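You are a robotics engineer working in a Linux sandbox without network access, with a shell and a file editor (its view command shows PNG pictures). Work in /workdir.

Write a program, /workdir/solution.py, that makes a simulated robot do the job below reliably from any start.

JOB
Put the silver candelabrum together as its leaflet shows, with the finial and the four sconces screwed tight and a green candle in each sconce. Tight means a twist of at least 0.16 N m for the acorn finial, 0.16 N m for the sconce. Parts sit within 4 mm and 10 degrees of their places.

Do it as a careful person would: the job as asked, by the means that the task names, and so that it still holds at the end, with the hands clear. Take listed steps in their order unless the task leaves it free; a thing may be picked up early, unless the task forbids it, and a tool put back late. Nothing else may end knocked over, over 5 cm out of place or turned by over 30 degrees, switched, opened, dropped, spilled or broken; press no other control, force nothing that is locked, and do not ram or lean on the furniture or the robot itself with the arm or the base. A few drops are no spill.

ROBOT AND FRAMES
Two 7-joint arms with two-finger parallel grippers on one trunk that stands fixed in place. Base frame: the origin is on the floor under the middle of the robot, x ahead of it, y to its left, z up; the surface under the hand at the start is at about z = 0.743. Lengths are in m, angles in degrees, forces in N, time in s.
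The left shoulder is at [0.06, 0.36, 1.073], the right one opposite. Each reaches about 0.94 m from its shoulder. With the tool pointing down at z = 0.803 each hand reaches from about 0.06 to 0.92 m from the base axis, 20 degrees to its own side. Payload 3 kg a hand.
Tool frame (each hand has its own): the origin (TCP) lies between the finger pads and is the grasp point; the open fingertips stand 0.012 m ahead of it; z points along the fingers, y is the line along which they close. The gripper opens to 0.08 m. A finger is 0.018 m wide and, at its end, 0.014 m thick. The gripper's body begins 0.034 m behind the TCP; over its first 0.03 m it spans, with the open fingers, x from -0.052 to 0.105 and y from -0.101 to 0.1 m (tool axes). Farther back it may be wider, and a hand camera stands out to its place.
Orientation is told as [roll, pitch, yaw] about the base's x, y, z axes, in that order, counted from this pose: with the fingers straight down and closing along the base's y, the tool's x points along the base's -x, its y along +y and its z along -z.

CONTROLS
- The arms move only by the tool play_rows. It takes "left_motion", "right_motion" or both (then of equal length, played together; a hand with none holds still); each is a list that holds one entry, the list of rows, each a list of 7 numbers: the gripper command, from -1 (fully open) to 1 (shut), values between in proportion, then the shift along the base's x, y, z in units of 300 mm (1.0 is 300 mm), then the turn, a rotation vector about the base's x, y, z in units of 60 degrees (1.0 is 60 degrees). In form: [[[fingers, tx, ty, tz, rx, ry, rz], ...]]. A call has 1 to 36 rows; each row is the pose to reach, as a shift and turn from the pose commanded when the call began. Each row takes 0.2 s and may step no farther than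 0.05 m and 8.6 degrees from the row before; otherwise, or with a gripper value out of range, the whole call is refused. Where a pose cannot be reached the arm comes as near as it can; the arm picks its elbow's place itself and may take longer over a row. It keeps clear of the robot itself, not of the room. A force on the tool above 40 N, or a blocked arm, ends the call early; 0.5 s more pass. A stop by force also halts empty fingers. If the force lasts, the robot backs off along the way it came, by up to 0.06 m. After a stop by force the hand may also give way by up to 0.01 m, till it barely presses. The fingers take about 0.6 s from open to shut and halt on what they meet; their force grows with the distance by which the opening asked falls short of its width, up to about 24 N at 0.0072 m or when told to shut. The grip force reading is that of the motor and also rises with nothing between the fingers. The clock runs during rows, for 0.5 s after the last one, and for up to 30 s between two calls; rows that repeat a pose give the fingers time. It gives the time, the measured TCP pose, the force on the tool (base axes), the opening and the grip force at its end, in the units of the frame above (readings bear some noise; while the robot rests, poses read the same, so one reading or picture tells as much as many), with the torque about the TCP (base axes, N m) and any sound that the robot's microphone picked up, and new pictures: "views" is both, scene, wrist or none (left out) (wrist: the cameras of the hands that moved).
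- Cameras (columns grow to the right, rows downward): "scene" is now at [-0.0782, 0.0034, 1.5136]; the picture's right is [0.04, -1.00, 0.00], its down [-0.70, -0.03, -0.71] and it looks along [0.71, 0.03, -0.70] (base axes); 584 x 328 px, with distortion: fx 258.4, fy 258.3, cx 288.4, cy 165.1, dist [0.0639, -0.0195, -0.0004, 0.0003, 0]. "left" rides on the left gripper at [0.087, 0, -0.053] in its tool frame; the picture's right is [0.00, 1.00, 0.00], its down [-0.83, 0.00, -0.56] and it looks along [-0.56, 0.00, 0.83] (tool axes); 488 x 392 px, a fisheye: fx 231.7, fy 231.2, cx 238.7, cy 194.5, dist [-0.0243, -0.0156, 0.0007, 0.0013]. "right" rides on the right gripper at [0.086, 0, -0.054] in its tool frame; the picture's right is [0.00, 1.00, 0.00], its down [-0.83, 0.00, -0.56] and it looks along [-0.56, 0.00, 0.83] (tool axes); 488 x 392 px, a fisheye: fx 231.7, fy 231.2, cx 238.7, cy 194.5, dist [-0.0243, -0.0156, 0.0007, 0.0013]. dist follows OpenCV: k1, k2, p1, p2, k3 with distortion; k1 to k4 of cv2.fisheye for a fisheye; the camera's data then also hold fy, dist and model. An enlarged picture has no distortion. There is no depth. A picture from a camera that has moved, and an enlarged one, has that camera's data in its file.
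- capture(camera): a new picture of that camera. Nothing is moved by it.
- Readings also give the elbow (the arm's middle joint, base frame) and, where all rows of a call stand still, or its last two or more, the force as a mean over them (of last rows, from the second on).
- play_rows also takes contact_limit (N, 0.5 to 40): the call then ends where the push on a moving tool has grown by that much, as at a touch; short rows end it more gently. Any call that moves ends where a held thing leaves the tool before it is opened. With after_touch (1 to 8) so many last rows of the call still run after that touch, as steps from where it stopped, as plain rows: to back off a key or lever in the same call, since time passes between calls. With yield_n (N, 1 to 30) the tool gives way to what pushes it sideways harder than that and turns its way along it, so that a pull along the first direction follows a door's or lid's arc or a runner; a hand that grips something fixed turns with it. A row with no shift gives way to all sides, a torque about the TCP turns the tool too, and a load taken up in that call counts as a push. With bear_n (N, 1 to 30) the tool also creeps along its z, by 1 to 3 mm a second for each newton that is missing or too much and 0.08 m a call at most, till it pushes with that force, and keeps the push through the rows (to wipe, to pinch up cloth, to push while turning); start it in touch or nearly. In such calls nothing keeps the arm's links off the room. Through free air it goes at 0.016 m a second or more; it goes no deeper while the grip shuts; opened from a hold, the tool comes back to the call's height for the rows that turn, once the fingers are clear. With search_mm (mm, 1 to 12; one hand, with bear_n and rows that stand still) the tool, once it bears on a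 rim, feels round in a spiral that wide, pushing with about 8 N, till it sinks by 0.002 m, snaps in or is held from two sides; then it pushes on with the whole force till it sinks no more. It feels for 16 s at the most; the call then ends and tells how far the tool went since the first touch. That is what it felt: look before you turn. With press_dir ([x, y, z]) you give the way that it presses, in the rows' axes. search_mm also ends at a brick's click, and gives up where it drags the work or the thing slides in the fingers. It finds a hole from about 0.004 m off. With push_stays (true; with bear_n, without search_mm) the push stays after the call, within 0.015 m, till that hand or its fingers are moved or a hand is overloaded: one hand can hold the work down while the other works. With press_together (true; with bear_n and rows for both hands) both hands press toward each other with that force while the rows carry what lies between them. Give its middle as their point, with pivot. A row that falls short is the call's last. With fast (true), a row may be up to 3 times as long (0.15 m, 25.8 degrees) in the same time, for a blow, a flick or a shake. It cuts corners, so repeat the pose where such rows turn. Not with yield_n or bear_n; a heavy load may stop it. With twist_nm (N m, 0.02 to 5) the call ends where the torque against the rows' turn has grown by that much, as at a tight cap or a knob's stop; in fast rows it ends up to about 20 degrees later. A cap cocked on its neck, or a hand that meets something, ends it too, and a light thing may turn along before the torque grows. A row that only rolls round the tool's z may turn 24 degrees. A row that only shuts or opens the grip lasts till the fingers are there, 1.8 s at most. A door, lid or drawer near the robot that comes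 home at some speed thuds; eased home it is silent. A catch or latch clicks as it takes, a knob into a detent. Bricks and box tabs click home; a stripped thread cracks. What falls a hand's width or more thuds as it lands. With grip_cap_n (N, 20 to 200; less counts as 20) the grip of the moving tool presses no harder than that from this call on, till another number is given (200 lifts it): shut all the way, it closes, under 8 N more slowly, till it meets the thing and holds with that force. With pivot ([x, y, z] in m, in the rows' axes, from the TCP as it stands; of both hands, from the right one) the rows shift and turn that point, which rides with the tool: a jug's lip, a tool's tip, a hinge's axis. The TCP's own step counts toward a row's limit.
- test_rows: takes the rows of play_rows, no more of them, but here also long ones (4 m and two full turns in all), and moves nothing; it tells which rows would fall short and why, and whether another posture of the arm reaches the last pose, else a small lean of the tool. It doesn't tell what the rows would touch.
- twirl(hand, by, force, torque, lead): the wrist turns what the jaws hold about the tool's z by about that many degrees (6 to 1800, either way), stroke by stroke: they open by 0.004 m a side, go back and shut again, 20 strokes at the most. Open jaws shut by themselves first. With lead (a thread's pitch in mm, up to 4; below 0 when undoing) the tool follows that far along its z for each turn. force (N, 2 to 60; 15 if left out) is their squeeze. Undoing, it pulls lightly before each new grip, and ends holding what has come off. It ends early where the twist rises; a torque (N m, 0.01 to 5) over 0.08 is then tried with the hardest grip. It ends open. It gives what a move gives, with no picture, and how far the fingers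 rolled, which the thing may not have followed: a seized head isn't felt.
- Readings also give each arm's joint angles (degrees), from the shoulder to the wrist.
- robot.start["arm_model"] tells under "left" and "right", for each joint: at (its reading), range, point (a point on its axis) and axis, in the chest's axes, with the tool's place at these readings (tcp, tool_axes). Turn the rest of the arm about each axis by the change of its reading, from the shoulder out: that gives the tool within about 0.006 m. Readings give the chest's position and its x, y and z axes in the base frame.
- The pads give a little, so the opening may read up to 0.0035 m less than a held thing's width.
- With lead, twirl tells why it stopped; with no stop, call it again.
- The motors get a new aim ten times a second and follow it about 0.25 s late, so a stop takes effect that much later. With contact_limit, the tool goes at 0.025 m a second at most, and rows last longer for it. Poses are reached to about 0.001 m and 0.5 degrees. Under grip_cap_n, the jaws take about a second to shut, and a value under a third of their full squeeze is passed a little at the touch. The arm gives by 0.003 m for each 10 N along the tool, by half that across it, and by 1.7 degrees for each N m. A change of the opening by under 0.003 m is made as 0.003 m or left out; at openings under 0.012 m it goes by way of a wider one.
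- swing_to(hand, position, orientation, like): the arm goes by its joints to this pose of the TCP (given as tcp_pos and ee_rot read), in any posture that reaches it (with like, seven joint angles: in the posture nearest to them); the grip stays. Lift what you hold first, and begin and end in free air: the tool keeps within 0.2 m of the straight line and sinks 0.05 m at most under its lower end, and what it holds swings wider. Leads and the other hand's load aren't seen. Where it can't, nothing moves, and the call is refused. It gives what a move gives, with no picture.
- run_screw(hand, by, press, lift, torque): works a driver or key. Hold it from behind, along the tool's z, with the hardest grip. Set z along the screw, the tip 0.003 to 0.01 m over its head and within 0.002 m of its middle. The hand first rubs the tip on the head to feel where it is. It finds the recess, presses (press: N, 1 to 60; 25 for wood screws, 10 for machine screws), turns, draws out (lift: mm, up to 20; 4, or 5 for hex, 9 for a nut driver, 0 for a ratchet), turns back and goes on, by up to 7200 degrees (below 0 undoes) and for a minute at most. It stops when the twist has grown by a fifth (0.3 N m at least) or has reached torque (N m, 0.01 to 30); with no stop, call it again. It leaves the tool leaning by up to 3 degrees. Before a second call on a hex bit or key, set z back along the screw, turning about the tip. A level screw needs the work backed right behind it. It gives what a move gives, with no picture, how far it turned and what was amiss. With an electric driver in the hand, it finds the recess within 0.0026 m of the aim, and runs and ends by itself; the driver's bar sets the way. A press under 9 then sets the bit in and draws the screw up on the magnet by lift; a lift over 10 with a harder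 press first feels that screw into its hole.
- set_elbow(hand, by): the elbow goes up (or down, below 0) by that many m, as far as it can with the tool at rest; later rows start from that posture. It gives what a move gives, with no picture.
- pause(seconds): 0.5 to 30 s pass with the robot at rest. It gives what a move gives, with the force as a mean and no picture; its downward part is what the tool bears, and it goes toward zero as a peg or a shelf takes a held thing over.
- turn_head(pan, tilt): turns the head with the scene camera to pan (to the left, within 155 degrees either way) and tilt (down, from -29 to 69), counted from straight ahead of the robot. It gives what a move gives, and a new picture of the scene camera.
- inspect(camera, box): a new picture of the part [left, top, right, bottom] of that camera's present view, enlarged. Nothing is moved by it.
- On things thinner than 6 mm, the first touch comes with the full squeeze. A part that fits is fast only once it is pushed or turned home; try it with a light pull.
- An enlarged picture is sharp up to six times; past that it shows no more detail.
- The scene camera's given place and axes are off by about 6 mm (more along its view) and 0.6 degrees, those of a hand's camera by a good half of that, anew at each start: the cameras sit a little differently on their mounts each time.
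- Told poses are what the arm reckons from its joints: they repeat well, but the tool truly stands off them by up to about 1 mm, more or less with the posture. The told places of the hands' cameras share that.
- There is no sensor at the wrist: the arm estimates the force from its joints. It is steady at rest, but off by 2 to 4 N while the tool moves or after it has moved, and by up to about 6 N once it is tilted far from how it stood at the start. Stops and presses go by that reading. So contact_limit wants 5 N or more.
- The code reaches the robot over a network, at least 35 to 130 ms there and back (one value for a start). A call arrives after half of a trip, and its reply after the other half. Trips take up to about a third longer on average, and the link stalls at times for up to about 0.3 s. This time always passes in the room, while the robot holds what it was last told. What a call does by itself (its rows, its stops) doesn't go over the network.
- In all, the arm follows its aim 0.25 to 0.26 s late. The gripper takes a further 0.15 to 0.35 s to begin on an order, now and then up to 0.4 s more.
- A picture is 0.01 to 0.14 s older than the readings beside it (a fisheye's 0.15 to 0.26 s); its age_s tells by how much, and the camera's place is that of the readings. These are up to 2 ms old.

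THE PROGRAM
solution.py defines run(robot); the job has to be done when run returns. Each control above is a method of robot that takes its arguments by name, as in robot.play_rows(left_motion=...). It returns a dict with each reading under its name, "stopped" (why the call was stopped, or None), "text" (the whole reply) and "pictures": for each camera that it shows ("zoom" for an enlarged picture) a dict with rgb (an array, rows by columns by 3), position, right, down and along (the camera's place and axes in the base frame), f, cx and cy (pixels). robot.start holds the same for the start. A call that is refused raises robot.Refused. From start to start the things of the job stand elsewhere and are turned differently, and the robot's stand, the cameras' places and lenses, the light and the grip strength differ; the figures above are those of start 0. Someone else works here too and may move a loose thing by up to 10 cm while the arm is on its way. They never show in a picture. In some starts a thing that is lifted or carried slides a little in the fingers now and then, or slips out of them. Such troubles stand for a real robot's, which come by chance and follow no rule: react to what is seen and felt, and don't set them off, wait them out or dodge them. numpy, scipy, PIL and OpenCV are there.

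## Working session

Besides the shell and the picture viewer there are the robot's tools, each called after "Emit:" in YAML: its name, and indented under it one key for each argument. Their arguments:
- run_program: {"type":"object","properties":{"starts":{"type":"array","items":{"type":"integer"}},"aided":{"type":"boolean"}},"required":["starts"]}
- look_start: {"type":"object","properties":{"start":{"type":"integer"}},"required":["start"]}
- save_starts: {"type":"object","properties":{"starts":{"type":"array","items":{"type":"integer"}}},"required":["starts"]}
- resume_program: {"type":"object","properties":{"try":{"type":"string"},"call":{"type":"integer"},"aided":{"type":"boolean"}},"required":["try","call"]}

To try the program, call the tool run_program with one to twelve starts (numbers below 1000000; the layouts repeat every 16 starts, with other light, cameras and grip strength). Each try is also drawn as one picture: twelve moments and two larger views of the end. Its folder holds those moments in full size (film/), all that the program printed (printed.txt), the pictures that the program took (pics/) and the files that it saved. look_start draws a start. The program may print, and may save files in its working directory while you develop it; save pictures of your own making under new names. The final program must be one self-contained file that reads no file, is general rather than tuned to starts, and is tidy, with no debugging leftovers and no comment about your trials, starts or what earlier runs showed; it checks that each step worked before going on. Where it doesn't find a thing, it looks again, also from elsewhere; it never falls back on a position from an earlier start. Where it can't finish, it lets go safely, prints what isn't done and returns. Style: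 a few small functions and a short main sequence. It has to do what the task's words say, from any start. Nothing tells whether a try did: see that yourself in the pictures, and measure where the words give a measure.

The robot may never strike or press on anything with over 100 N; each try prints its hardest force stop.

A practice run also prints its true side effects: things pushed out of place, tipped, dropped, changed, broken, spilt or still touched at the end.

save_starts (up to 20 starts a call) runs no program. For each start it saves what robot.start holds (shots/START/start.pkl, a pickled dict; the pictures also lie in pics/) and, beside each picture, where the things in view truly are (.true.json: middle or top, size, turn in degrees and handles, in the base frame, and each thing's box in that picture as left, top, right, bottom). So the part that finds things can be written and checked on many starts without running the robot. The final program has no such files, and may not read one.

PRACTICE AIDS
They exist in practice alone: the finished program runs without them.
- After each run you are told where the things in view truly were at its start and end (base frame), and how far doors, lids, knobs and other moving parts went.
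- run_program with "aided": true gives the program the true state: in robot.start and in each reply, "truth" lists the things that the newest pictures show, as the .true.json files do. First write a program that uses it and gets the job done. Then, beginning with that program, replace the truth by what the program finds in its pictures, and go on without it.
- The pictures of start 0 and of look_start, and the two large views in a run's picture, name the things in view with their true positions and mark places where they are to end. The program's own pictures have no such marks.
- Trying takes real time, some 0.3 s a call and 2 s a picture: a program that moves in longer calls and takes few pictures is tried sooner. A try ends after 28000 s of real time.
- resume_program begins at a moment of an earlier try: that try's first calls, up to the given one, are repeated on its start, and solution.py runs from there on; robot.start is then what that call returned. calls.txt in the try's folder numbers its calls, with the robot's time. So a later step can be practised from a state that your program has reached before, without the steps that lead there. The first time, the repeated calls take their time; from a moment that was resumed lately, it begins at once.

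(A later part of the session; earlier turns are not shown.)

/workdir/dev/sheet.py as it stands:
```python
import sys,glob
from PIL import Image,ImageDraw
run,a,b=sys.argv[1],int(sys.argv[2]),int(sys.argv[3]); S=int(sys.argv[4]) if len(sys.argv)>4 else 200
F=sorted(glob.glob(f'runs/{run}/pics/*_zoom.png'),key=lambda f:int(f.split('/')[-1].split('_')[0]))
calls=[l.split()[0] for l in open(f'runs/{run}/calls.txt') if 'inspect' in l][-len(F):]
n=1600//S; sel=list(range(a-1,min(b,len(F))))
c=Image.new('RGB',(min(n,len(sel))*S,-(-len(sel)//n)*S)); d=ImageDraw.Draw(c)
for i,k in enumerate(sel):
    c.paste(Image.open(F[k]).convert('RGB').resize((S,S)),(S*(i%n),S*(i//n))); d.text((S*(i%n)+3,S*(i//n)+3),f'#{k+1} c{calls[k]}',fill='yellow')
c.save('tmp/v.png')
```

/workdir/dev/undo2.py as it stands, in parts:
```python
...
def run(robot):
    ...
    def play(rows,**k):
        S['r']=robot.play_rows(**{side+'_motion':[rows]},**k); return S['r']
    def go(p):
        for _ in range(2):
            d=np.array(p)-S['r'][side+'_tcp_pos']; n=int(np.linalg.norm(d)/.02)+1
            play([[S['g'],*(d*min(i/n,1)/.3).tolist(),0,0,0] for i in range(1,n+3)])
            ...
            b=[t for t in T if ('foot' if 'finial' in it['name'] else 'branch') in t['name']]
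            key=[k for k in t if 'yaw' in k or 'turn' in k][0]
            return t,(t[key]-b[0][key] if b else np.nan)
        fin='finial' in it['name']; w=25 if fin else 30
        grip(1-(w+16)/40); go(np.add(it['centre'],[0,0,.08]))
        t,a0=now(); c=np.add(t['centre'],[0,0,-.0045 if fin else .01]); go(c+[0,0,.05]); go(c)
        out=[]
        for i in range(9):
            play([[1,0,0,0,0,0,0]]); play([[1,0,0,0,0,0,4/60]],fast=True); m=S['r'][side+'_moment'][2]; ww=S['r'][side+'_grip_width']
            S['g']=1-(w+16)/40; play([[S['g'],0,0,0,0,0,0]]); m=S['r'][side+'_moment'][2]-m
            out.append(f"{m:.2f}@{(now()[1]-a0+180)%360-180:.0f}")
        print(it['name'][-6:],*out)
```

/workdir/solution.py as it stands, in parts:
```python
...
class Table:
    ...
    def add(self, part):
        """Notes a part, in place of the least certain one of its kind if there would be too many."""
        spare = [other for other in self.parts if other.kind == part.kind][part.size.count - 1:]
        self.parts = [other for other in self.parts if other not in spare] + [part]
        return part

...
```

View /workdir/tmp/v.png

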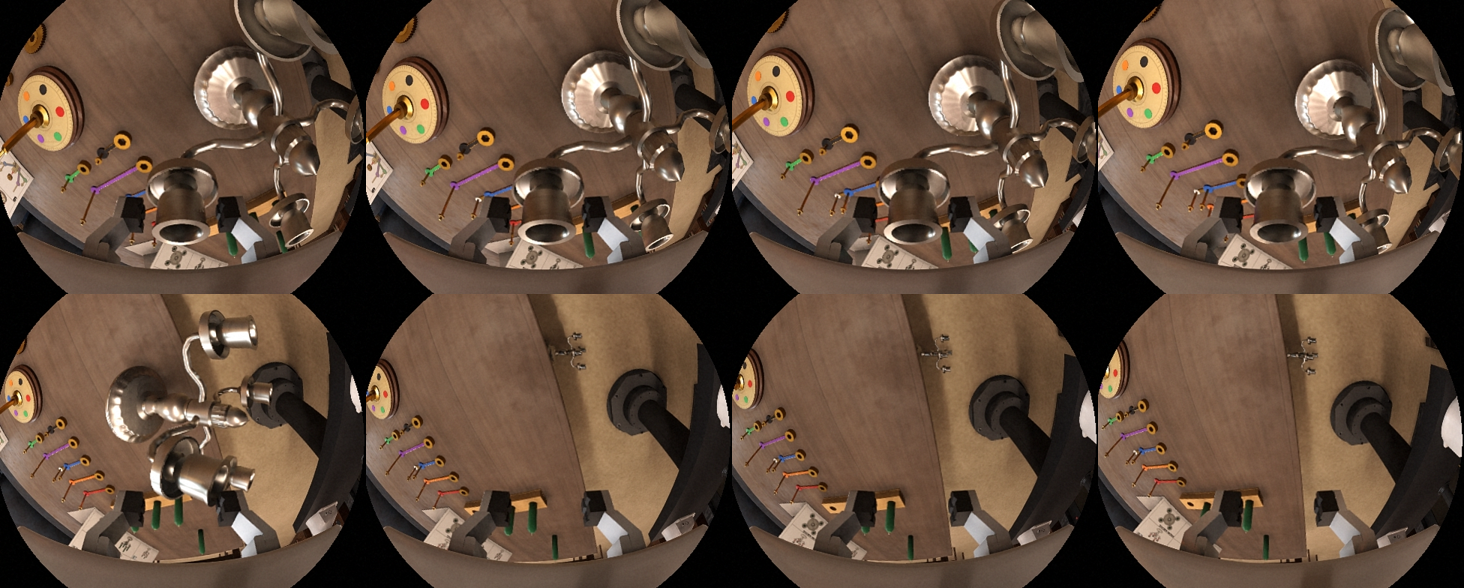

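```bash
cd /workdir && cat >> dev/undo2.py <<'E'
        go(np.add(S['r'][side+'_tcp_pos'],[0,0,.08])); play([[S['g'],0,0,0,0,0,-k*18/60] for k in (1,2,2)])
E
sed -i 's/play(\[\[1,0,0,0,0,0,4\/60\]\],fast=True)/play([[1,0,0,0,0,0,4\/60]],fast=True)/' dev/undo2.py; cp dev/undo2.py solution.py
```

```text
(no output)
```

Emit:
resume_program:
  try: "068_start82017"
  call: 827
  aided: true

```text
start 82017: the program ran to its end; ended at 1852 s after 244 calls; force stops 0; side effects: none; picture: runs/072_start82017/film.png
truly, at the start (base frame, m): candelabrum foot middle [0.702, 0.118, 0.803], turned -90.0 degrees; baluster stem middle [0.602, 0.221, 0.767], turned -75.0 degrees; four-armed branch middle [0.775, 0.286, 0.754], turned -91.0 degrees; drip pan middle [0.564, 0.035, 0.737], turned -100.0 degrees; green candle middle [0.655, -0.178, 0.787], turned -84.0 degrees; drip pan middle [0.68, -0.009, 0.737], turned -95.0 degrees; green candle middle [0.715, -0.172, 0.787], turned -84.0 degrees; drip pan middle [0.765, -0.005, 0.737], turned -76.0 degrees; green candle middle [0.775, -0.166, 0.787], turned -84.0 degrees; drip pan middle [0.849, 0.082, 0.737], turned -122.0 degrees; green candle middle [0.834, -0.16, 0.787], turned -84.0 degrees; acorn finial middle [0.572, 0.322, 0.751], turned -93.0 degrees; sconce middle [0.6, -0.106, 0.751], turned -77.0 degrees; sconce middle [0.697, -0.086, 0.751], turned -96.0 degrees; sconce middle [0.752, -0.081, 0.751], turned -48.0 degrees; sconce middle [0.867, -0.085, 0.751], turned -76.0 degrees
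truly, at the end (base frame, m): candelabrum foot middle [0.657, -0.442, 0.803], turned -143.0 degrees; baluster stem middle [0.656, -0.443, 0.797], turned -128.0 degrees; four-armed branch middle [0.657, -0.442, 0.854], turned 127.0 degrees; drip pan middle [0.74, -0.454, 0.873], turned -173.0 degrees; green candle middle [0.655, -0.178, 0.787], turned -84.0 degrees; drip pan middle [0.645, -0.526, 0.873], turned 153.0 degrees; green candle middle [0.715, -0.172, 0.787], turned -84.0 degrees; drip pan middle [0.573, -0.429, 0.873], turned -174.0 degrees; green candle middle [0.775, -0.166, 0.787], turned -84.0 degrees; drip pan middle [0.669, -0.359, 0.873], turned 161.0 degrees; green candle middle [0.652, 0.079, 0.782], turned -63.0 degrees; acorn finial middle [0.657, -0.442, 0.881], turned 177.0 degrees; sconce middle [0.741, -0.454, 0.889], turned -64.0 degrees; sconce middle [0.573, -0.43, 0.889], turned -30.0 degrees; sconce middle [0.644, -0.526, 0.889], turned 0.0 degrees; sconce middle [0.669, -0.358, 0.889], turned -73.0 degrees
finial 0.37@0 0.29@0 0.13@0 0.19@0 0.08@0 -0.03@0 -0.09@0 0.45@1 0.30@3
sconce 0.36@3 0.30@7 0.24@10 0.10@14 0.04@18 -0.01@22 -0.01@26 0.01@29 0.02@34
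sconce 0.45@3 0.36@7 0.24@10 0.16@14 0.08@18 0.00@22 -0.01@26 -0.02@30 0.00@34
sconce 0.43@3 0.52@6 0.54@10 0.26@14 0.26@18 0.00@22 -0.04@28 0.06@32 0.01@36
sconce 0.04@0 0.36@1 0.44@4 0.47@8 0.30@12 0.08@15 0.15@19 0.10@24 0.10@28
```

```bash
cd /workdir && cp tmp/solution_068.py solution.py && md5sum solution.py runs/068_start82023/solution.py
```

```text
bcb931412fb41c45a13ae8768b16e351  solution.py
bcb931412fb41c45a13ae8768b16e351  runs/068_start82023/solution.py
```

Emit:
run_program:
  starts: [91014,91028,91058,91061,337,91010,91016,91017,91018,91019]

```text
start 91014: the program ran to its end; ended at 1358 s after 720 calls; force stops 0; side effects: none; picture: runs/073_start91014/film.png
truly, at the start (base frame, m): candelabrum foot middle [0.541, -0.497, 0.805], turned -123.0 degrees; baluster stem middle [0.633, -0.36, 0.77], turned -143.0 degrees; four-armed branch middle [0.751, -0.432, 0.757], turned -125.0 degrees; drip pan middle [0.385, -0.525, 0.74], turned -111.0 degrees; green candle middle [0.295, -0.618, 0.79], turned -141.0 degrees; drip pan middle [0.434, -0.578, 0.74], turned -137.0 degrees; green candle middle [0.332, -0.665, 0.79], turned -141.0 degrees; drip pan middle [0.485, -0.628, 0.74], turned -129.0 degrees; green candle middle [0.37, -0.712, 0.79], turned -141.0 degrees; drip pan middle [0.594, -0.64, 0.74], turned -122.0 degrees; green candle middle [0.407, -0.758, 0.79], turned -141.0 degrees; acorn finial middle [0.65, -0.265, 0.754], turned -129.0 degrees; sconce middle [0.331, -0.475, 0.754], turned -120.0 degrees; sconce middle [0.365, -0.603, 0.754], turned -130.0 degrees; sconce middle [0.454, -0.69, 0.754], turned -140.0 degrees; sconce middle [0.515, -0.787, 0.754], turned -127.0 degrees
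truly, at the end (base frame, m): candelabrum foot middle [0.039, -0.871, 0.805], turned 158.0 degrees; baluster stem middle [0.039, -0.87, 0.8], turned 36.0 degrees; four-armed branch middle [0.039, -0.871, 0.857], turned -113.0 degrees; drip pan middle [-0.04, -0.903, 0.876], turned -165.0 degrees; green candle middle [0.117, -0.839, 0.938], turned 177.0 degrees; drip pan middle [0.008, -0.793, 0.875], turned 126.0 degrees; drip pan middle [0.116, -0.839, 0.876], turned 88.0 degrees; drip pan middle [0.069, -0.95, 0.875], turned 161.0 degrees; green candle middle [0.07, -0.95, 0.938], turned 173.0 degrees; acorn finial middle [0.039, -0.871, 0.884], turned 96.0 degrees; sconce middle [0.007, -0.792, 0.891], turned 120.0 degrees; sconce middle [0.117, -0.839, 0.891], turned -159.0 degrees; sconce middle [-0.04, -0.902, 0.891], turned 132.0 degrees; sconce middle [0.07, -0.95, 0.891], turned 163.0 degrees; candle block middle [0.351, -0.688, 0.747], turned -141.0 degrees
The candelabrum is complete.

start 91028: the program ran to its end; ended at 1316 s after 696 calls; force stops 0; side effects: none; picture: runs/073_start91028/film.png
truly, at the start (base frame, m): candelabrum foot middle [0.517, 0.513, 0.82], turned -62.0 degrees; baluster stem middle [0.355, 0.568, 0.785], turned -74.0 degrees; four-armed branch middle [0.437, 0.735, 0.772], turned -72.0 degrees; drip pan middle [0.414, 0.432, 0.755], turned -64.0 degrees; green candle middle [0.588, 0.224, 0.805], turned -58.0 degrees; drip pan middle [0.586, 0.417, 0.755], turned -46.0 degrees; green candle middle [0.639, 0.256, 0.805], turned -58.0 degrees; drip pan middle [0.646, 0.463, 0.755], turned -51.0 degrees; green candle middle [0.69, 0.287, 0.805], turned -58.0 degrees; drip pan middle [0.631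, 0.602, 0.755], turned -78.0 degrees; green candle middle [0.741, 0.319, 0.805], turned -58.0 degrees; acorn finial middle [0.305, 0.635, 0.769], turned -32.0 degrees; sconce middle [0.548, 0.292, 0.769], turned -35.0 degrees; sconce middle [0.6, 0.35, 0.769], turned -64.0 degrees; sconce middle [0.705, 0.422, 0.769], turned -33.0 degrees; sconce middle [0.753, 0.458, 0.769], turned -32.0 degrees
truly, at the end (base frame, m): candelabrum foot middle [0.485, 0.485, 0.82], turned -84.0 degrees; baluster stem middle [0.484, 0.485, 0.815], turned -121.0 degrees; four-armed branch middle [0.485, 0.485, 0.872], turned -85.0 degrees; drip pan middle [0.549, 0.431, 0.89], turned -59.0 degrees; green candle middle [0.42, 0.539, 0.953], turned -15.0 degrees; drip pan middle [0.54, 0.551, 0.891], turned -39.0 degrees; green candle middle [0.431, 0.42, 0.953], turned -45.0 degrees; drip pan middle [0.421, 0.54, 0.891], turned -4.0 degrees; green candle middle [0.551, 0.431, 0.953], turned -52.0 degrees; drip pan middle [0.432, 0.42, 0.891], turned -133.0 degrees; green candle middle [0.539, 0.55, 0.953], turned -37.0 degrees; acorn finial middle [0.485, 0.485, 0.899], turned -76.0 degrees; sconce middle [0.431, 0.42, 0.906], turned -24.0 degrees; sconce middle [0.419, 0.539, 0.906], turned 41.0 degrees; sconce middle [0.55, 0.431, 0.906], turned -11.0 degrees; sconce middle [0.539, 0.551, 0.906], turned -46.0 degrees
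Setback: the rod is not seen where it is expected
The candelabrum is complete.

start 91058: the program ran to its end; ended at 1700 s after 877 calls; force stops 0; side effects: none; picture: runs/073_start91058/film.png
truly, at the start (base frame, m): candelabrum foot middle [0.759, 0.094, 0.819], turned -75.0 degrees; baluster stem middle [0.636, 0.208, 0.783], turned -94.0 degrees; four-armed branch middle [0.812, 0.285, 0.771], turned -102.0 degrees; drip pan middle [0.654, -0.039, 0.753], turned -88.0 degrees; green candle middle [0.625, -0.182, 0.803], turned -94.0 degrees; drip pan middle [0.611, 0.092, 0.753], turned -123.0 degrees; green candle middle [0.685, -0.186, 0.803], turned -94.0 degrees; drip pan middle [0.729, -0.043, 0.753], turned -91.0 degrees; green candle middle [0.745, -0.19, 0.803], turned -94.0 degrees; drip pan middle [0.831, -0.029, 0.753], turned -120.0 degrees; green candle middle [0.804, -0.194, 0.803], turned -94.0 degrees; acorn finial middle [0.589, 0.296, 0.767], turned -114.0 degrees; sconce middle [0.605, -0.099, 0.767], turned -108.0 degrees; sconce middle [0.651, 0.021, 0.767], turned -111.0 degrees; sconce middle [0.733, -0.112, 0.767], turned -108.0 degrees; sconce middle [0.923, -0.138, 0.767], turned -120.0 degrees
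truly, at the end (base frame, m): candelabrum foot middle [0.668, -0.476, 0.819], turned -117.0 degrees; baluster stem middle [0.668, -0.475, 0.813], turned -177.0 degrees; four-armed branch middle [0.668, -0.476, 0.87], turned 154.0 degrees; drip pan middle [0.587, -0.503, 0.889], turned 173.0 degrees; green candle middle [0.748, -0.449, 0.952], turned -149.0 degrees; drip pan middle [0.748, -0.449, 0.889], turned -113.0 degrees; green candle middle [0.641, -0.395, 0.952], turned -111.0 degrees; drip pan middle [0.695, -0.555, 0.889], turned -66.0 degrees; green candle middle [0.587, -0.502, 0.952], turned -142.0 degrees; drip pan middle [0.641, -0.396, 0.889], turned -153.0 degrees; green candle middle [0.695, -0.556, 0.952], turned -158.0 degrees; acorn finial middle [0.668, -0.476, 0.897], turned 118.0 degrees; sconce middle [0.695, -0.556, 0.905], turned -103.0 degrees; sconce middle [0.748, -0.448, 0.905], turned -162.0 degrees; sconce middle [0.587, -0.503, 0.905], turned -68.0 degrees; sconce middle [0.64, -0.395, 0.905], turned -107.0 degrees
Setback: the finial is not seen where it is expected
Setback: the pan has slipped
The candelabrum is complete.

start 91061: the program ran to its end; ended at 1439 s after 744 calls; force stops 0; side effects: none; picture: runs/073_start91061/film.png
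truly, at the start (base frame, m): candelabrum foot middle [0.781, 0.106, 0.811], turned -93.0 degrees; baluster stem middle [0.623, 0.203, 0.776], turned -84.0 degrees; four-armed branch middle [0.786, 0.299, 0.763], turned -80.0 degrees; drip pan middle [0.639, -0.085, 0.746], turned -100.0 degrees; green candle middle [0.643, -0.182, 0.796], turned -83.0 degrees; drip pan middle [0.646, 0.068, 0.746], turned -54.0 degrees; green candle middle [0.703, -0.174, 0.796], turned -83.0 degrees; drip pan middle [0.722, -0.014, 0.746], turned -88.0 degrees; green candle middle [0.762, -0.166, 0.796], turned -83.0 degrees; drip pan middle [0.832, -0.031, 0.746], turned -121.0 degrees; green candle middle [0.822, -0.159, 0.796], turned -83.0 degrees; acorn finial middle [0.677, 0.253, 0.76], turned -85.0 degrees; sconce middle [0.573, -0.009, 0.76], turned -54.0 degrees; sconce middle [0.717, -0.096, 0.76], turned -94.0 degrees; sconce middle [0.814, -0.1, 0.76], turned -84.0 degrees; sconce middle [0.902, -0.115, 0.76], turned -87.0 degrees
truly, at the end (base frame, m): candelabrum foot middle [0.678, -0.451, 0.811], turned -145.0 degrees; baluster stem middle [0.678, -0.45, 0.806], turned -136.0 degrees; four-armed branch middle [0.678, -0.451, 0.863], turned 35.0 degrees; drip pan middle [0.596, -0.436, 0.882], turned -94.0 degrees; green candle middle [0.762, -0.465, 0.945], turned -56.0 degrees; drip pan middle [0.762, -0.466, 0.882], turned -94.0 degrees; green candle middle [0.693, -0.368, 0.945], turned -107.0 degrees; drip pan middle [0.665, -0.534, 0.882], turned -67.0 degrees; green candle middle [0.595, -0.437, 0.945], turned -109.0 degrees; drip pan middle [0.693, -0.368, 0.882], turned 170.0 degrees; green candle middle [0.664, -0.534, 0.945], turned -146.0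 degrees; acorn finial middle [0.678, -0.451, 0.89], turned 175.0 degrees; sconce middle [0.762, -0.466, 0.898], turned -140.0 degrees; sconce middle [0.664, -0.535, 0.898], turned -70.0 degrees; sconce middle [0.595, -0.436, 0.898], turned -176.0 degrees; sconce middle [0.693, -0.368, 0.898], turned -80.0 degrees
The candelabrum is complete.

start 337: the program ran to its end; ended at 1512 s after 833 calls; force stops 0; side effects: none; picture: runs/073_start337/film.png
truly, at the start (base frame, m): candelabrum foot middle [0.702, 0.118, 0.803], turned -90.0 degrees; baluster stem middle [0.602, 0.221, 0.768], turned -75.0 degrees; four-armed branch middle [0.775, 0.286, 0.755], turned -91.0 degrees; drip pan middle [0.564, 0.035, 0.738], turned -100.0 degrees; green candle middle [0.655, -0.178, 0.788], turned -84.0 degrees; drip pan middle [0.68, -0.009, 0.738], turned -95.0 degrees; green candle middle [0.715, -0.172, 0.788], turned -84.0 degrees; drip pan middle [0.765, -0.005, 0.738], turned -76.0 degrees; green candle middle [0.775, -0.166, 0.788], turned -84.0 degrees; drip pan middle [0.849, 0.082, 0.738], turned -122.0 degrees; green candle middle [0.834, -0.159, 0.788], turned -84.0 degrees; acorn finial middle [0.572, 0.322, 0.752], turned -93.0 degrees; sconce middle [0.6, -0.106, 0.752], turned -77.0 degrees; sconce middle [0.697, -0.086, 0.752], turned -96.0 degrees; sconce middle [0.752, -0.081, 0.752], turned -48.0 degrees; sconce middle [0.867, -0.085, 0.752], turned -76.0 degrees
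truly, at the end (base frame, m): candelabrum foot middle [0.651, -0.441, 0.803], turned -135.0 degrees; baluster stem middle [0.651, -0.44, 0.798], turned -127.0 degrees; four-armed branch middle [0.651, -0.441, 0.855], turned 136.0 degrees; drip pan middle [0.736, -0.44, 0.874], turned -144.0 degrees; green candle middle [0.651, -0.357, 0.937], turned -99.0 degrees; drip pan middle [0.652, -0.525, 0.874], turned 154.0 degrees; green candle middle [0.567, -0.443, 0.937], turned -107.0 degrees; drip pan middle [0.567, -0.441, 0.874], turned -173.0 degrees; green candle middle [0.652, -0.527, 0.937], turned -115.0 degrees; drip pan middle [0.649, -0.357, 0.874], turned -93.0 degrees; green candle middle [0.737, -0.441, 0.937], turned -93.0 degrees; acorn finial middle [0.651, -0.441, 0.882], turned 179.0 degrees; sconce middle [0.736, -0.44, 0.89], turned -88.0 degrees; sconce middle [0.652, -0.526, 0.89], turned -74.0 degrees; sconce middle [0.566, -0.442, 0.89], turned -6.0 degrees; sconce middle [0.65, -0.357, 0.89], turned -96.0 degrees
Setback: the finial is not seen where it is expected
The candelabrum is complete.

start 91010: the program ran to its end; ended at 1646 s after 852 calls; force stops 1, the hardest at 40 N; side effects: none; picture: runs/073_start91010/film.png
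truly, at the start (base frame, m): candelabrum foot middle [0.759, 0.094, 0.806], turned -75.0 degrees; baluster stem middle [0.636, 0.208, 0.771], turned -94.0 degrees; four-armed branch middle [0.813, 0.285, 0.758], turned -102.0 degrees; drip pan middle [0.654, -0.04, 0.741], turned -88.0 degrees; green candle middle [0.625, -0.182, 0.791], turned -94.0 degrees; drip pan middle [0.611, 0.092, 0.741], turned -124.0 degrees; green candle middle [0.685, -0.186, 0.791], turned -94.0 degrees; drip pan middle [0.729, -0.043, 0.741], turned -91.0 degrees; green candle middle [0.745, -0.19, 0.791], turned -94.0 degrees; drip pan middle [0.831, -0.029, 0.741], turned -120.0 degrees; green candle middle [0.804, -0.194, 0.791], turned -94.0 degrees; acorn finial middle [0.589, 0.296, 0.755], turned -114.0 degrees; sconce middle [0.605, -0.099, 0.755], turned -108.0 degrees; sconce middle [0.651, 0.02, 0.755], turned -111.0 degrees; sconce middle [0.733, -0.112, 0.755], turned -108.0 degrees; sconce middle [0.923, -0.138, 0.755], turned -120.0 degrees
truly, at the end (base frame, m): candelabrum foot middle [0.647, -0.473, 0.806], turned -112.0 degrees; baluster stem middle [0.646, -0.473, 0.801], turned -178.0 degrees; four-armed branch middle [0.647, -0.473, 0.858], turned 158.0 degrees; drip pan middle [0.569, -0.505, 0.877], turned 160.0 degrees; green candle middle [0.725, -0.441, 0.94], turned -114.0 degrees; drip pan middle [0.725, -0.441, 0.877], turned -117.0 degrees; green candle middle [0.569, -0.506, 0.94], turned -162.0 degrees; drip pan middle [0.68, -0.551, 0.877], turned -60.0 degrees; green candle middle [0.68, -0.552, 0.94], turned -123.0 degrees; drip pan middle [0.615, -0.396, 0.877], turned -177.0 degrees; green candle middle [0.615, -0.395, 0.94], turned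 -115.0 degrees; acorn finial middle [0.647, -0.473, 0.885], turned 135.0 degrees; sconce middle [0.68, -0.552, 0.893], turned -104.0 degrees; sconce middle [0.725, -0.441, 0.893], turned -171.0 degrees; sconce middle [0.569, -0.506, 0.893], turned -70.0 degrees; sconce middle [0.615, -0.395, 0.893], turned -146.0 degrees
The candelabrum is complete.

start 91016: the program ran to its end; ended at 1425 s after 739 calls; force stops 0; side effects: none; picture: runs/073_start91016/film.png
truly, at the start (base frame, m): candelabrum foot middle [0.795, 0.034, 0.805], turned -123.0 degrees; baluster stem middle [0.693, 0.169, 0.77], turned -109.0 degrees; four-armed branch middle [0.828, 0.243, 0.757], turned -86.0 degrees; drip pan middle [0.638, -0.002, 0.74], turned -95.0 degrees; green candle middle [0.583, -0.227, 0.79], turned -102.0 degrees; drip pan middle [0.715, -0.098, 0.74], turned -89.0 degrees; green candle middle [0.642, -0.239, 0.79], turned -102.0 degrees; drip pan middle [0.792, -0.093, 0.74], turned -94.0 degrees; green candle middle [0.701, -0.252, 0.79], turned -102.0 degrees; drip pan middle [0.857, -0.097, 0.74], turned -95.0 degrees; green candle middle [0.759, -0.265, 0.79], turned -102.0 degrees; acorn finial middle [0.637, 0.193, 0.754], turned -126.0 degrees; sconce middle [0.643, -0.149, 0.754], turned -77.0 degrees; sconce middle [0.705, -0.169, 0.754], turned -82.0 degrees; sconce middle [0.776, -0.163, 0.754], turned -95.0 degrees; sconce middle [0.839, -0.159, 0.754], turned -64.0 degrees
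truly, at the end (base frame, m): candelabrum foot middle [0.621, -0.507, 0.805], turned -169.0 degrees; baluster stem middle [0.621, -0.507, 0.8], turned -171.0 degrees; four-armed branch middle [0.62, -0.507, 0.857], turned -169.0 degrees; drip pan middle [0.668, -0.438, 0.876], turned -137.0 degrees; green candle middle [0.55, -0.459, 0.939], turned -129.0 degrees; drip pan middle [0.691, -0.556, 0.876], turned -131.0 degrees; green candle middle [0.573, -0.577, 0.939], turned -144.0 degrees; drip pan middle [0.573, -0.577, 0.876], turned -75.0 degrees; green candle middle [0.691, -0.555, 0.939], turned -84.0 degrees; drip pan middle [0.551, -0.459, 0.876], turned -159.0 degrees; green candle middle [0.669, -0.437, 0.939], turned -113.0 degrees; acorn finial middle [0.621, -0.507, 0.884], turned 165.0 degrees; sconce middle [0.572, -0.577, 0.892], turned -57.0 degrees; sconce middle [0.55, -0.459, 0.892], turned -21.0 degrees; sconce middle [0.69, -0.555, 0.892], turned -99.0 degrees; sconce middle [0.668, -0.437, 0.892], turned -98.0 degrees
Setback: the finial is not seen where it is expected
The candelabrum is complete.

start 91017: the program ran to its end; ended at 1423 s after 771 calls; force stops 0; side effects: none; picture: runs/073_start91017/film.png
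truly, at the start (base frame, m): candelabrum foot middle [0.712, 0.018, 0.808], turned -96.0 degrees; baluster stem middle [0.672, 0.164, 0.772], turned -80.0 degrees; four-armed branch middle [0.817, 0.206, 0.76], turned -101.0 degrees; drip pan middle [0.613, -0.093, 0.742], turned -128.0 degrees; green candle middle [0.546, -0.305, 0.792], turned -78.0 degrees; drip pan middle [0.7, -0.112, 0.742], turned -96.0 degrees; green candle middle [0.605, -0.292, 0.792], turned -78.0 degrees; drip pan middle [0.77, -0.131, 0.742], turned -89.0 degrees; green candle middle [0.663, -0.28, 0.792], turned -78.0 degrees; drip pan middle [0.851, -0.011, 0.742], turned -131.0 degrees; green candle middle [0.722, -0.267, 0.792], turned -78.0 degrees; acorn finial middle [0.605, 0.178, 0.756], turned -132.0 degrees; sconce middle [0.578, -0.168, 0.756], turned -98.0 degrees; sconce middle [0.673, -0.175, 0.756], turned -94.0 degrees; sconce middle [0.777, -0.197, 0.756], turned -87.0 degrees; sconce middle [0.828, -0.21, 0.756], turned -82.0 degrees
truly, at the end (base frame, m): candelabrum foot middle [0.587, -0.601, 0.808], turned -157.0 degrees; baluster stem middle [0.587, -0.601, 0.802], turned -141.0 degrees; four-armed branch middle [0.587, -0.601, 0.859], turned 112.0 degrees; drip pan middle [0.666, -0.634, 0.878], turned 127.0 degrees; green candle middle [0.62, -0.522, 0.941], turned -100.0 degrees; drip pan middle [0.556, -0.679, 0.878], turned -148.0 degrees; green candle middle [0.509, -0.568, 0.941], turned -107.0 degrees; drip pan middle [0.51, -0.568, 0.878], turned 168.0 degrees; green candle middle [0.555, -0.679, 0.941], turned -116.0 degrees; drip pan middle [0.62, -0.523, 0.878], turned 179.0 degrees; green candle middle [0.666, -0.634, 0.941], turned -130.0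 degrees; acorn finial middle [0.587, -0.601, 0.886], turned 135.0 degrees; sconce middle [0.666, -0.634, 0.894], turned 174.0 degrees; sconce middle [0.62, -0.523, 0.894], turned -63.0 degrees; sconce middle [0.555, -0.679, 0.894], turned -142.0 degrees; sconce middle [0.509, -0.568, 0.894], turned -112.0 degrees
Setback: the fingers missed the sconce
The candelabrum is complete.

start 91018: the program ran to its end; ended at 1336 s after 695 calls; force stops 0; side effects: none; picture: runs/073_start91018/film.png
truly, at the start (base frame, m): candelabrum foot middle [0.727, 0.016, 0.806], turned -78.0 degrees; baluster stem middle [0.642, 0.19, 0.77], turned -80.0 degrees; four-armed branch middle [0.846, 0.209, 0.758], turned -88.0 degrees; drip pan middle [0.556, -0.076, 0.74], turned -84.0 degrees; green candle middle [0.554, -0.288, 0.79], turned -74.0 degrees; drip pan middle [0.68, -0.099, 0.74], turned -98.0 degrees; green candle middle [0.611, -0.271, 0.79], turned -74.0 degrees; drip pan middle [0.775, -0.105, 0.74], turned -95.0 degrees; green candle middle [0.669, -0.254, 0.79], turned -74.0 degrees; drip pan middle [0.861, -0.052, 0.74], turned -97.0 degrees; green candle middle [0.726, -0.237, 0.79], turned -74.0 degrees; acorn finial middle [0.579, 0.237, 0.754], turned -90.0 degrees; sconce middle [0.552, -0.147, 0.754], turned -66.0 degrees; sconce middle [0.63, -0.16, 0.754], turned -97.0 degrees; sconce middle [0.715, -0.168, 0.754], turned -95.0 degrees; sconce middle [0.795, -0.169, 0.754], turned -119.0 degrees
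truly, at the end (base frame, m): candelabrum foot middle [0.594, -0.582, 0.806], turned -132.0 degrees; baluster stem middle [0.593, -0.582, 0.8], turned -137.0 degrees; four-armed branch middle [0.593, -0.582, 0.857], turned 137.0 degrees; drip pan middle [0.678, -0.58, 0.876], turned -180.0 degrees; green candle middle [0.59, -0.498, 0.939], turned -92.0 degrees; drip pan middle [0.597, -0.666, 0.876], turned 145.0 degrees; green candle middle [0.509, -0.585, 0.939], turned -107.0 degrees; drip pan middle [0.509, -0.585, 0.876], turned 155.0 degrees; green candle middle [0.597, -0.667, 0.939], turned -108.0 degrees; drip pan middle [0.59, -0.499, 0.876], turned -139.0 degrees; green candle middle [0.678, -0.579, 0.939], turned -100.0 degrees; acorn finial middle [0.594, -0.582, 0.884], turned 171.0 degrees; sconce middle [0.678, -0.579, 0.892], turned -121.0 degrees; sconce middle [0.597, -0.667, 0.892], turned -101.0 degrees; sconce middle [0.59, -0.497, 0.892], turned -145.0 degrees; sconce middle [0.508, -0.586, 0.892], turned -165.0 degrees
Setback: the fingers missed the sconce
The candelabrum is complete.

start 91019: the program ran to its end; ended at 1464 s after 744 calls; force stops 1, the hardest at 40 N; side effects: none; picture: runs/073_start91019/film.png
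truly, at the start (base frame, m): candelabrum foot middle [0.776, -0.011, 0.815], turned -101.0 degrees; baluster stem middle [0.589, 0.034, 0.779], turned -73.0 degrees; four-armed branch middle [0.837, 0.168, 0.766], turned -99.0 degrees; drip pan middle [0.635, -0.05, 0.749], turned -96.0 degrees; green candle middle [0.64, -0.275, 0.799], turned -95.0 degrees; drip pan middle [0.688, -0.132, 0.749], turned -84.0 degrees; green candle middle [0.7, -0.281, 0.799], turned -95.0 degrees; drip pan middle [0.775, -0.132, 0.749], turned -130.0 degrees; green candle middle [0.76, -0.287, 0.799], turned -95.0 degrees; drip pan middle [0.895, -0.104, 0.749], turned -73.0 degrees; green candle middle [0.819, -0.292, 0.799], turned -95.0 degrees; acorn finial middle [0.716, 0.107, 0.763], turned -102.0 degrees; sconce middle [0.547, -0.175, 0.763], turned -93.0 degrees; sconce middle [0.676, -0.194, 0.763], turned -71.0 degrees; sconce middle [0.762, -0.211, 0.763], turned -117.0 degrees; sconce middle [0.858, -0.213, 0.763], turned -113.0 degrees
truly, at the end (base frame, m): candelabrum foot middle [0.588, -0.557, 0.815], turned -154.0 degrees; baluster stem middle [0.588, -0.557, 0.809], turned -137.0 degrees; four-armed branch middle [0.588, -0.557, 0.866], turned 117.0 degrees; drip pan middle [0.67, -0.584, 0.885], turned -119.0 degrees; green candle middle [0.615, -0.476, 0.948], turned -113.0 degrees; drip pan middle [0.562, -0.637, 0.885], turned 161.0 degrees; green candle middle [0.508, -0.53, 0.948], turned -120.0 degrees; drip pan middle [0.508, -0.53, 0.885], turned 122.0 degrees; green candle middle [0.562, -0.638, 0.948], turned -129.0 degrees; drip pan middle [0.614, -0.477, 0.885], turned -113.0 degrees; green candle middle [0.669, -0.583, 0.948], turned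 -76.0 degrees; acorn finial middle [0.588, -0.557, 0.893], turned 172.0 degrees; sconce middle [0.669, -0.583, 0.901], turned -140.0 degrees; sconce middle [0.562, -0.638, 0.901], turned -46.0 degrees; sconce middle [0.507, -0.531, 0.901], turned -89.0 degrees; sconce middle [0.614, -0.476, 0.901], turned -158.0 degrees
Setback: the fingers missed the sconce
The candelabrum is complete.
```

```bash
cd /workdir && md5sum solution.py tmp/solution_068.py && wc -l solution.py && n=$(ls runs/073_start91014/pics/*_zoom.png|wc -l); echo $n; cd /workdir && python3 dev/sheet.py 073_start91014 $((n-9)) $n; ls runs/073_start91014; tail -20 runs/073_start91014/printed.txt
```

```text
bcb931412fb41c45a13ae8768b16e351  solution.py
bcb931412fb41c45a13ae8768b16e351  tmp/solution_068.py
1146 solution.py
65
calls.txt
film
film.png
pics
printed.txt
solution.py
The candelabrum is complete.
```

View /workdir/tmp/v.png

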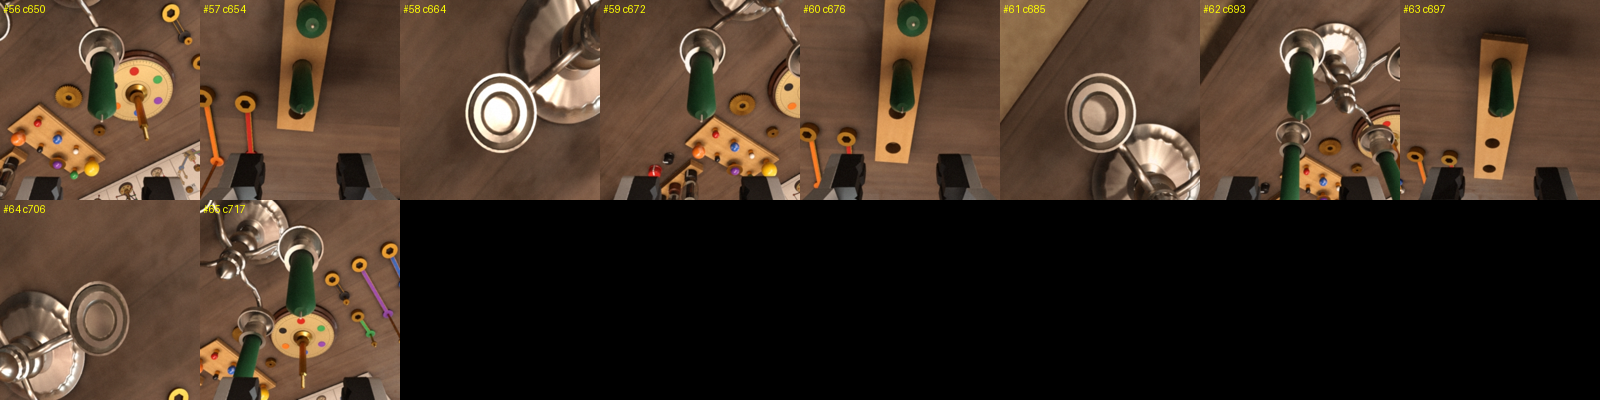

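View /workdir/runs/073_start91014/film.png

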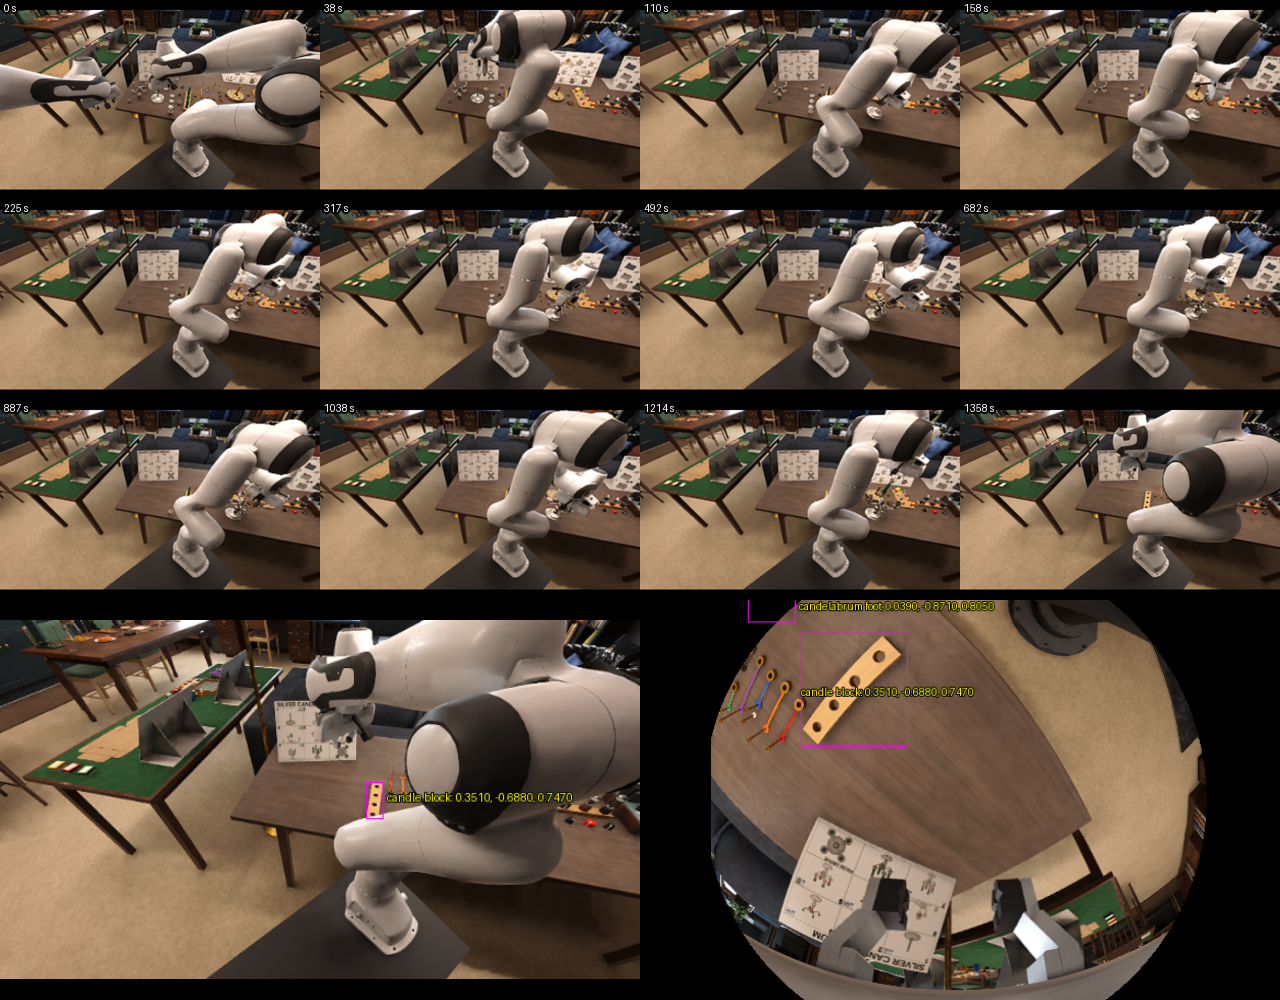

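```bash
cd /workdir && python3 -m py_compile solution.py && echo compiled; grep -nE "open\(|pickle|np\.load|np\.save|imwrite|imread|truth|\.true\.json|TODO|debug|trial" solution.py; grep -nE "^(import|from) " solution.py; grep -n "print(" solution.py; cmp solution.py runs/073_start91014/solution.py && echo same_as_run_073; ls -d runs/068_* runs/073_* | wc -l; for d in runs/068_* runs/073_*; do cmp -s solution.py $d/solution.py && s=same || s=DIFF; echo "$d $s: $(tr '\n' '|' < $d/printed.txt | cut -c1-330)"; done
```

```text
compiled
484:    def open(self):
950:        hand.open()
1073:            hand.open()
1096:            hand.open()
1114:                hand.open()
7:from collections import namedtuple
8:from contextlib import suppress
9:from dataclasses import dataclass
10:from itertools import product
12:import cv2
13:import numpy as np
14:from numpy.linalg import inv, norm
15:from scipy import ndimage
16:from scipy.optimize import least_squares
17:from scipy.spatial.transform import Rotation
1127:                print('Setback:', mishap)
1146:    print('Not fitted: ' + ', '.join(kind for kind, _ in steps) if steps else 'The candelabrum is complete.')
same_as_run_073
22
runs/068_start82012 same: Setback: the rod is not seen where it is expected|The candelabrum is complete.|
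runs/068_start82013 same: Setback: the pan has slipped|The candelabrum is complete.|
runs/068_start82014 same: Setback: the foot has slipped|The candelabrum is complete.|
runs/068_start82015 same: Setback: the foot is not seen where it is expected|The candelabrum is complete.|
runs/068_start82016 same: Setback: the stem has slipped|Setback: the stem has slipped|Setback: there is no way to grip the stem|Setback: the pan has slipped|The candelabrum is complete.|
runs/068_start82017 same: Setback: the pan has slipped|Setback: the pan has slipped|Setback: the sconce is not in its seat|The candelabrum is complete.|
runs/068_start82018 same: Setback: the pan has slipped|Setback: the sconce is not in its seat|The candelabrum is complete.|
runs/068_start82019 same: The candelabrum is complete.|
runs/068_start82020 same: The candelabrum is complete.|
runs/068_start82021 same: The candelabrum is complete.|
runs/068_start82022 same: The candelabrum is complete.|
runs/068_start82023 same: The candelabrum is complete.|
runs/073_start337 same: Setback: the finial is not seen where it is expected|The candelabrum is complete.|
runs/073_start91010 same: The candelabrum is complete.|
runs/073_start91014 same: The candelabrum is complete.|
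runs/073_start91016 same: Setback: the finial is not seen where it is expected|The candelabrum is complete.|
runs/073_start91017 same: Setback: the fingers missed the sconce|The candelabrum is complete.|
runs/073_start91018 same: Setback: the fingers missed the sconce|The candelabrum is complete.|
runs/073_start91019 same: Setback: the fingers missed the sconce|The candelabrum is complete.|
runs/073_start91028 same: Setback: the rod is not seen where it is expected|The candelabrum is complete.|
runs/073_start91058 same: Setback: the finial is not seen where it is expected|Setback: the pan has slipped|The candelabrum is complete.|
runs/073_start91061 same: The candelabrum is complete.|
```

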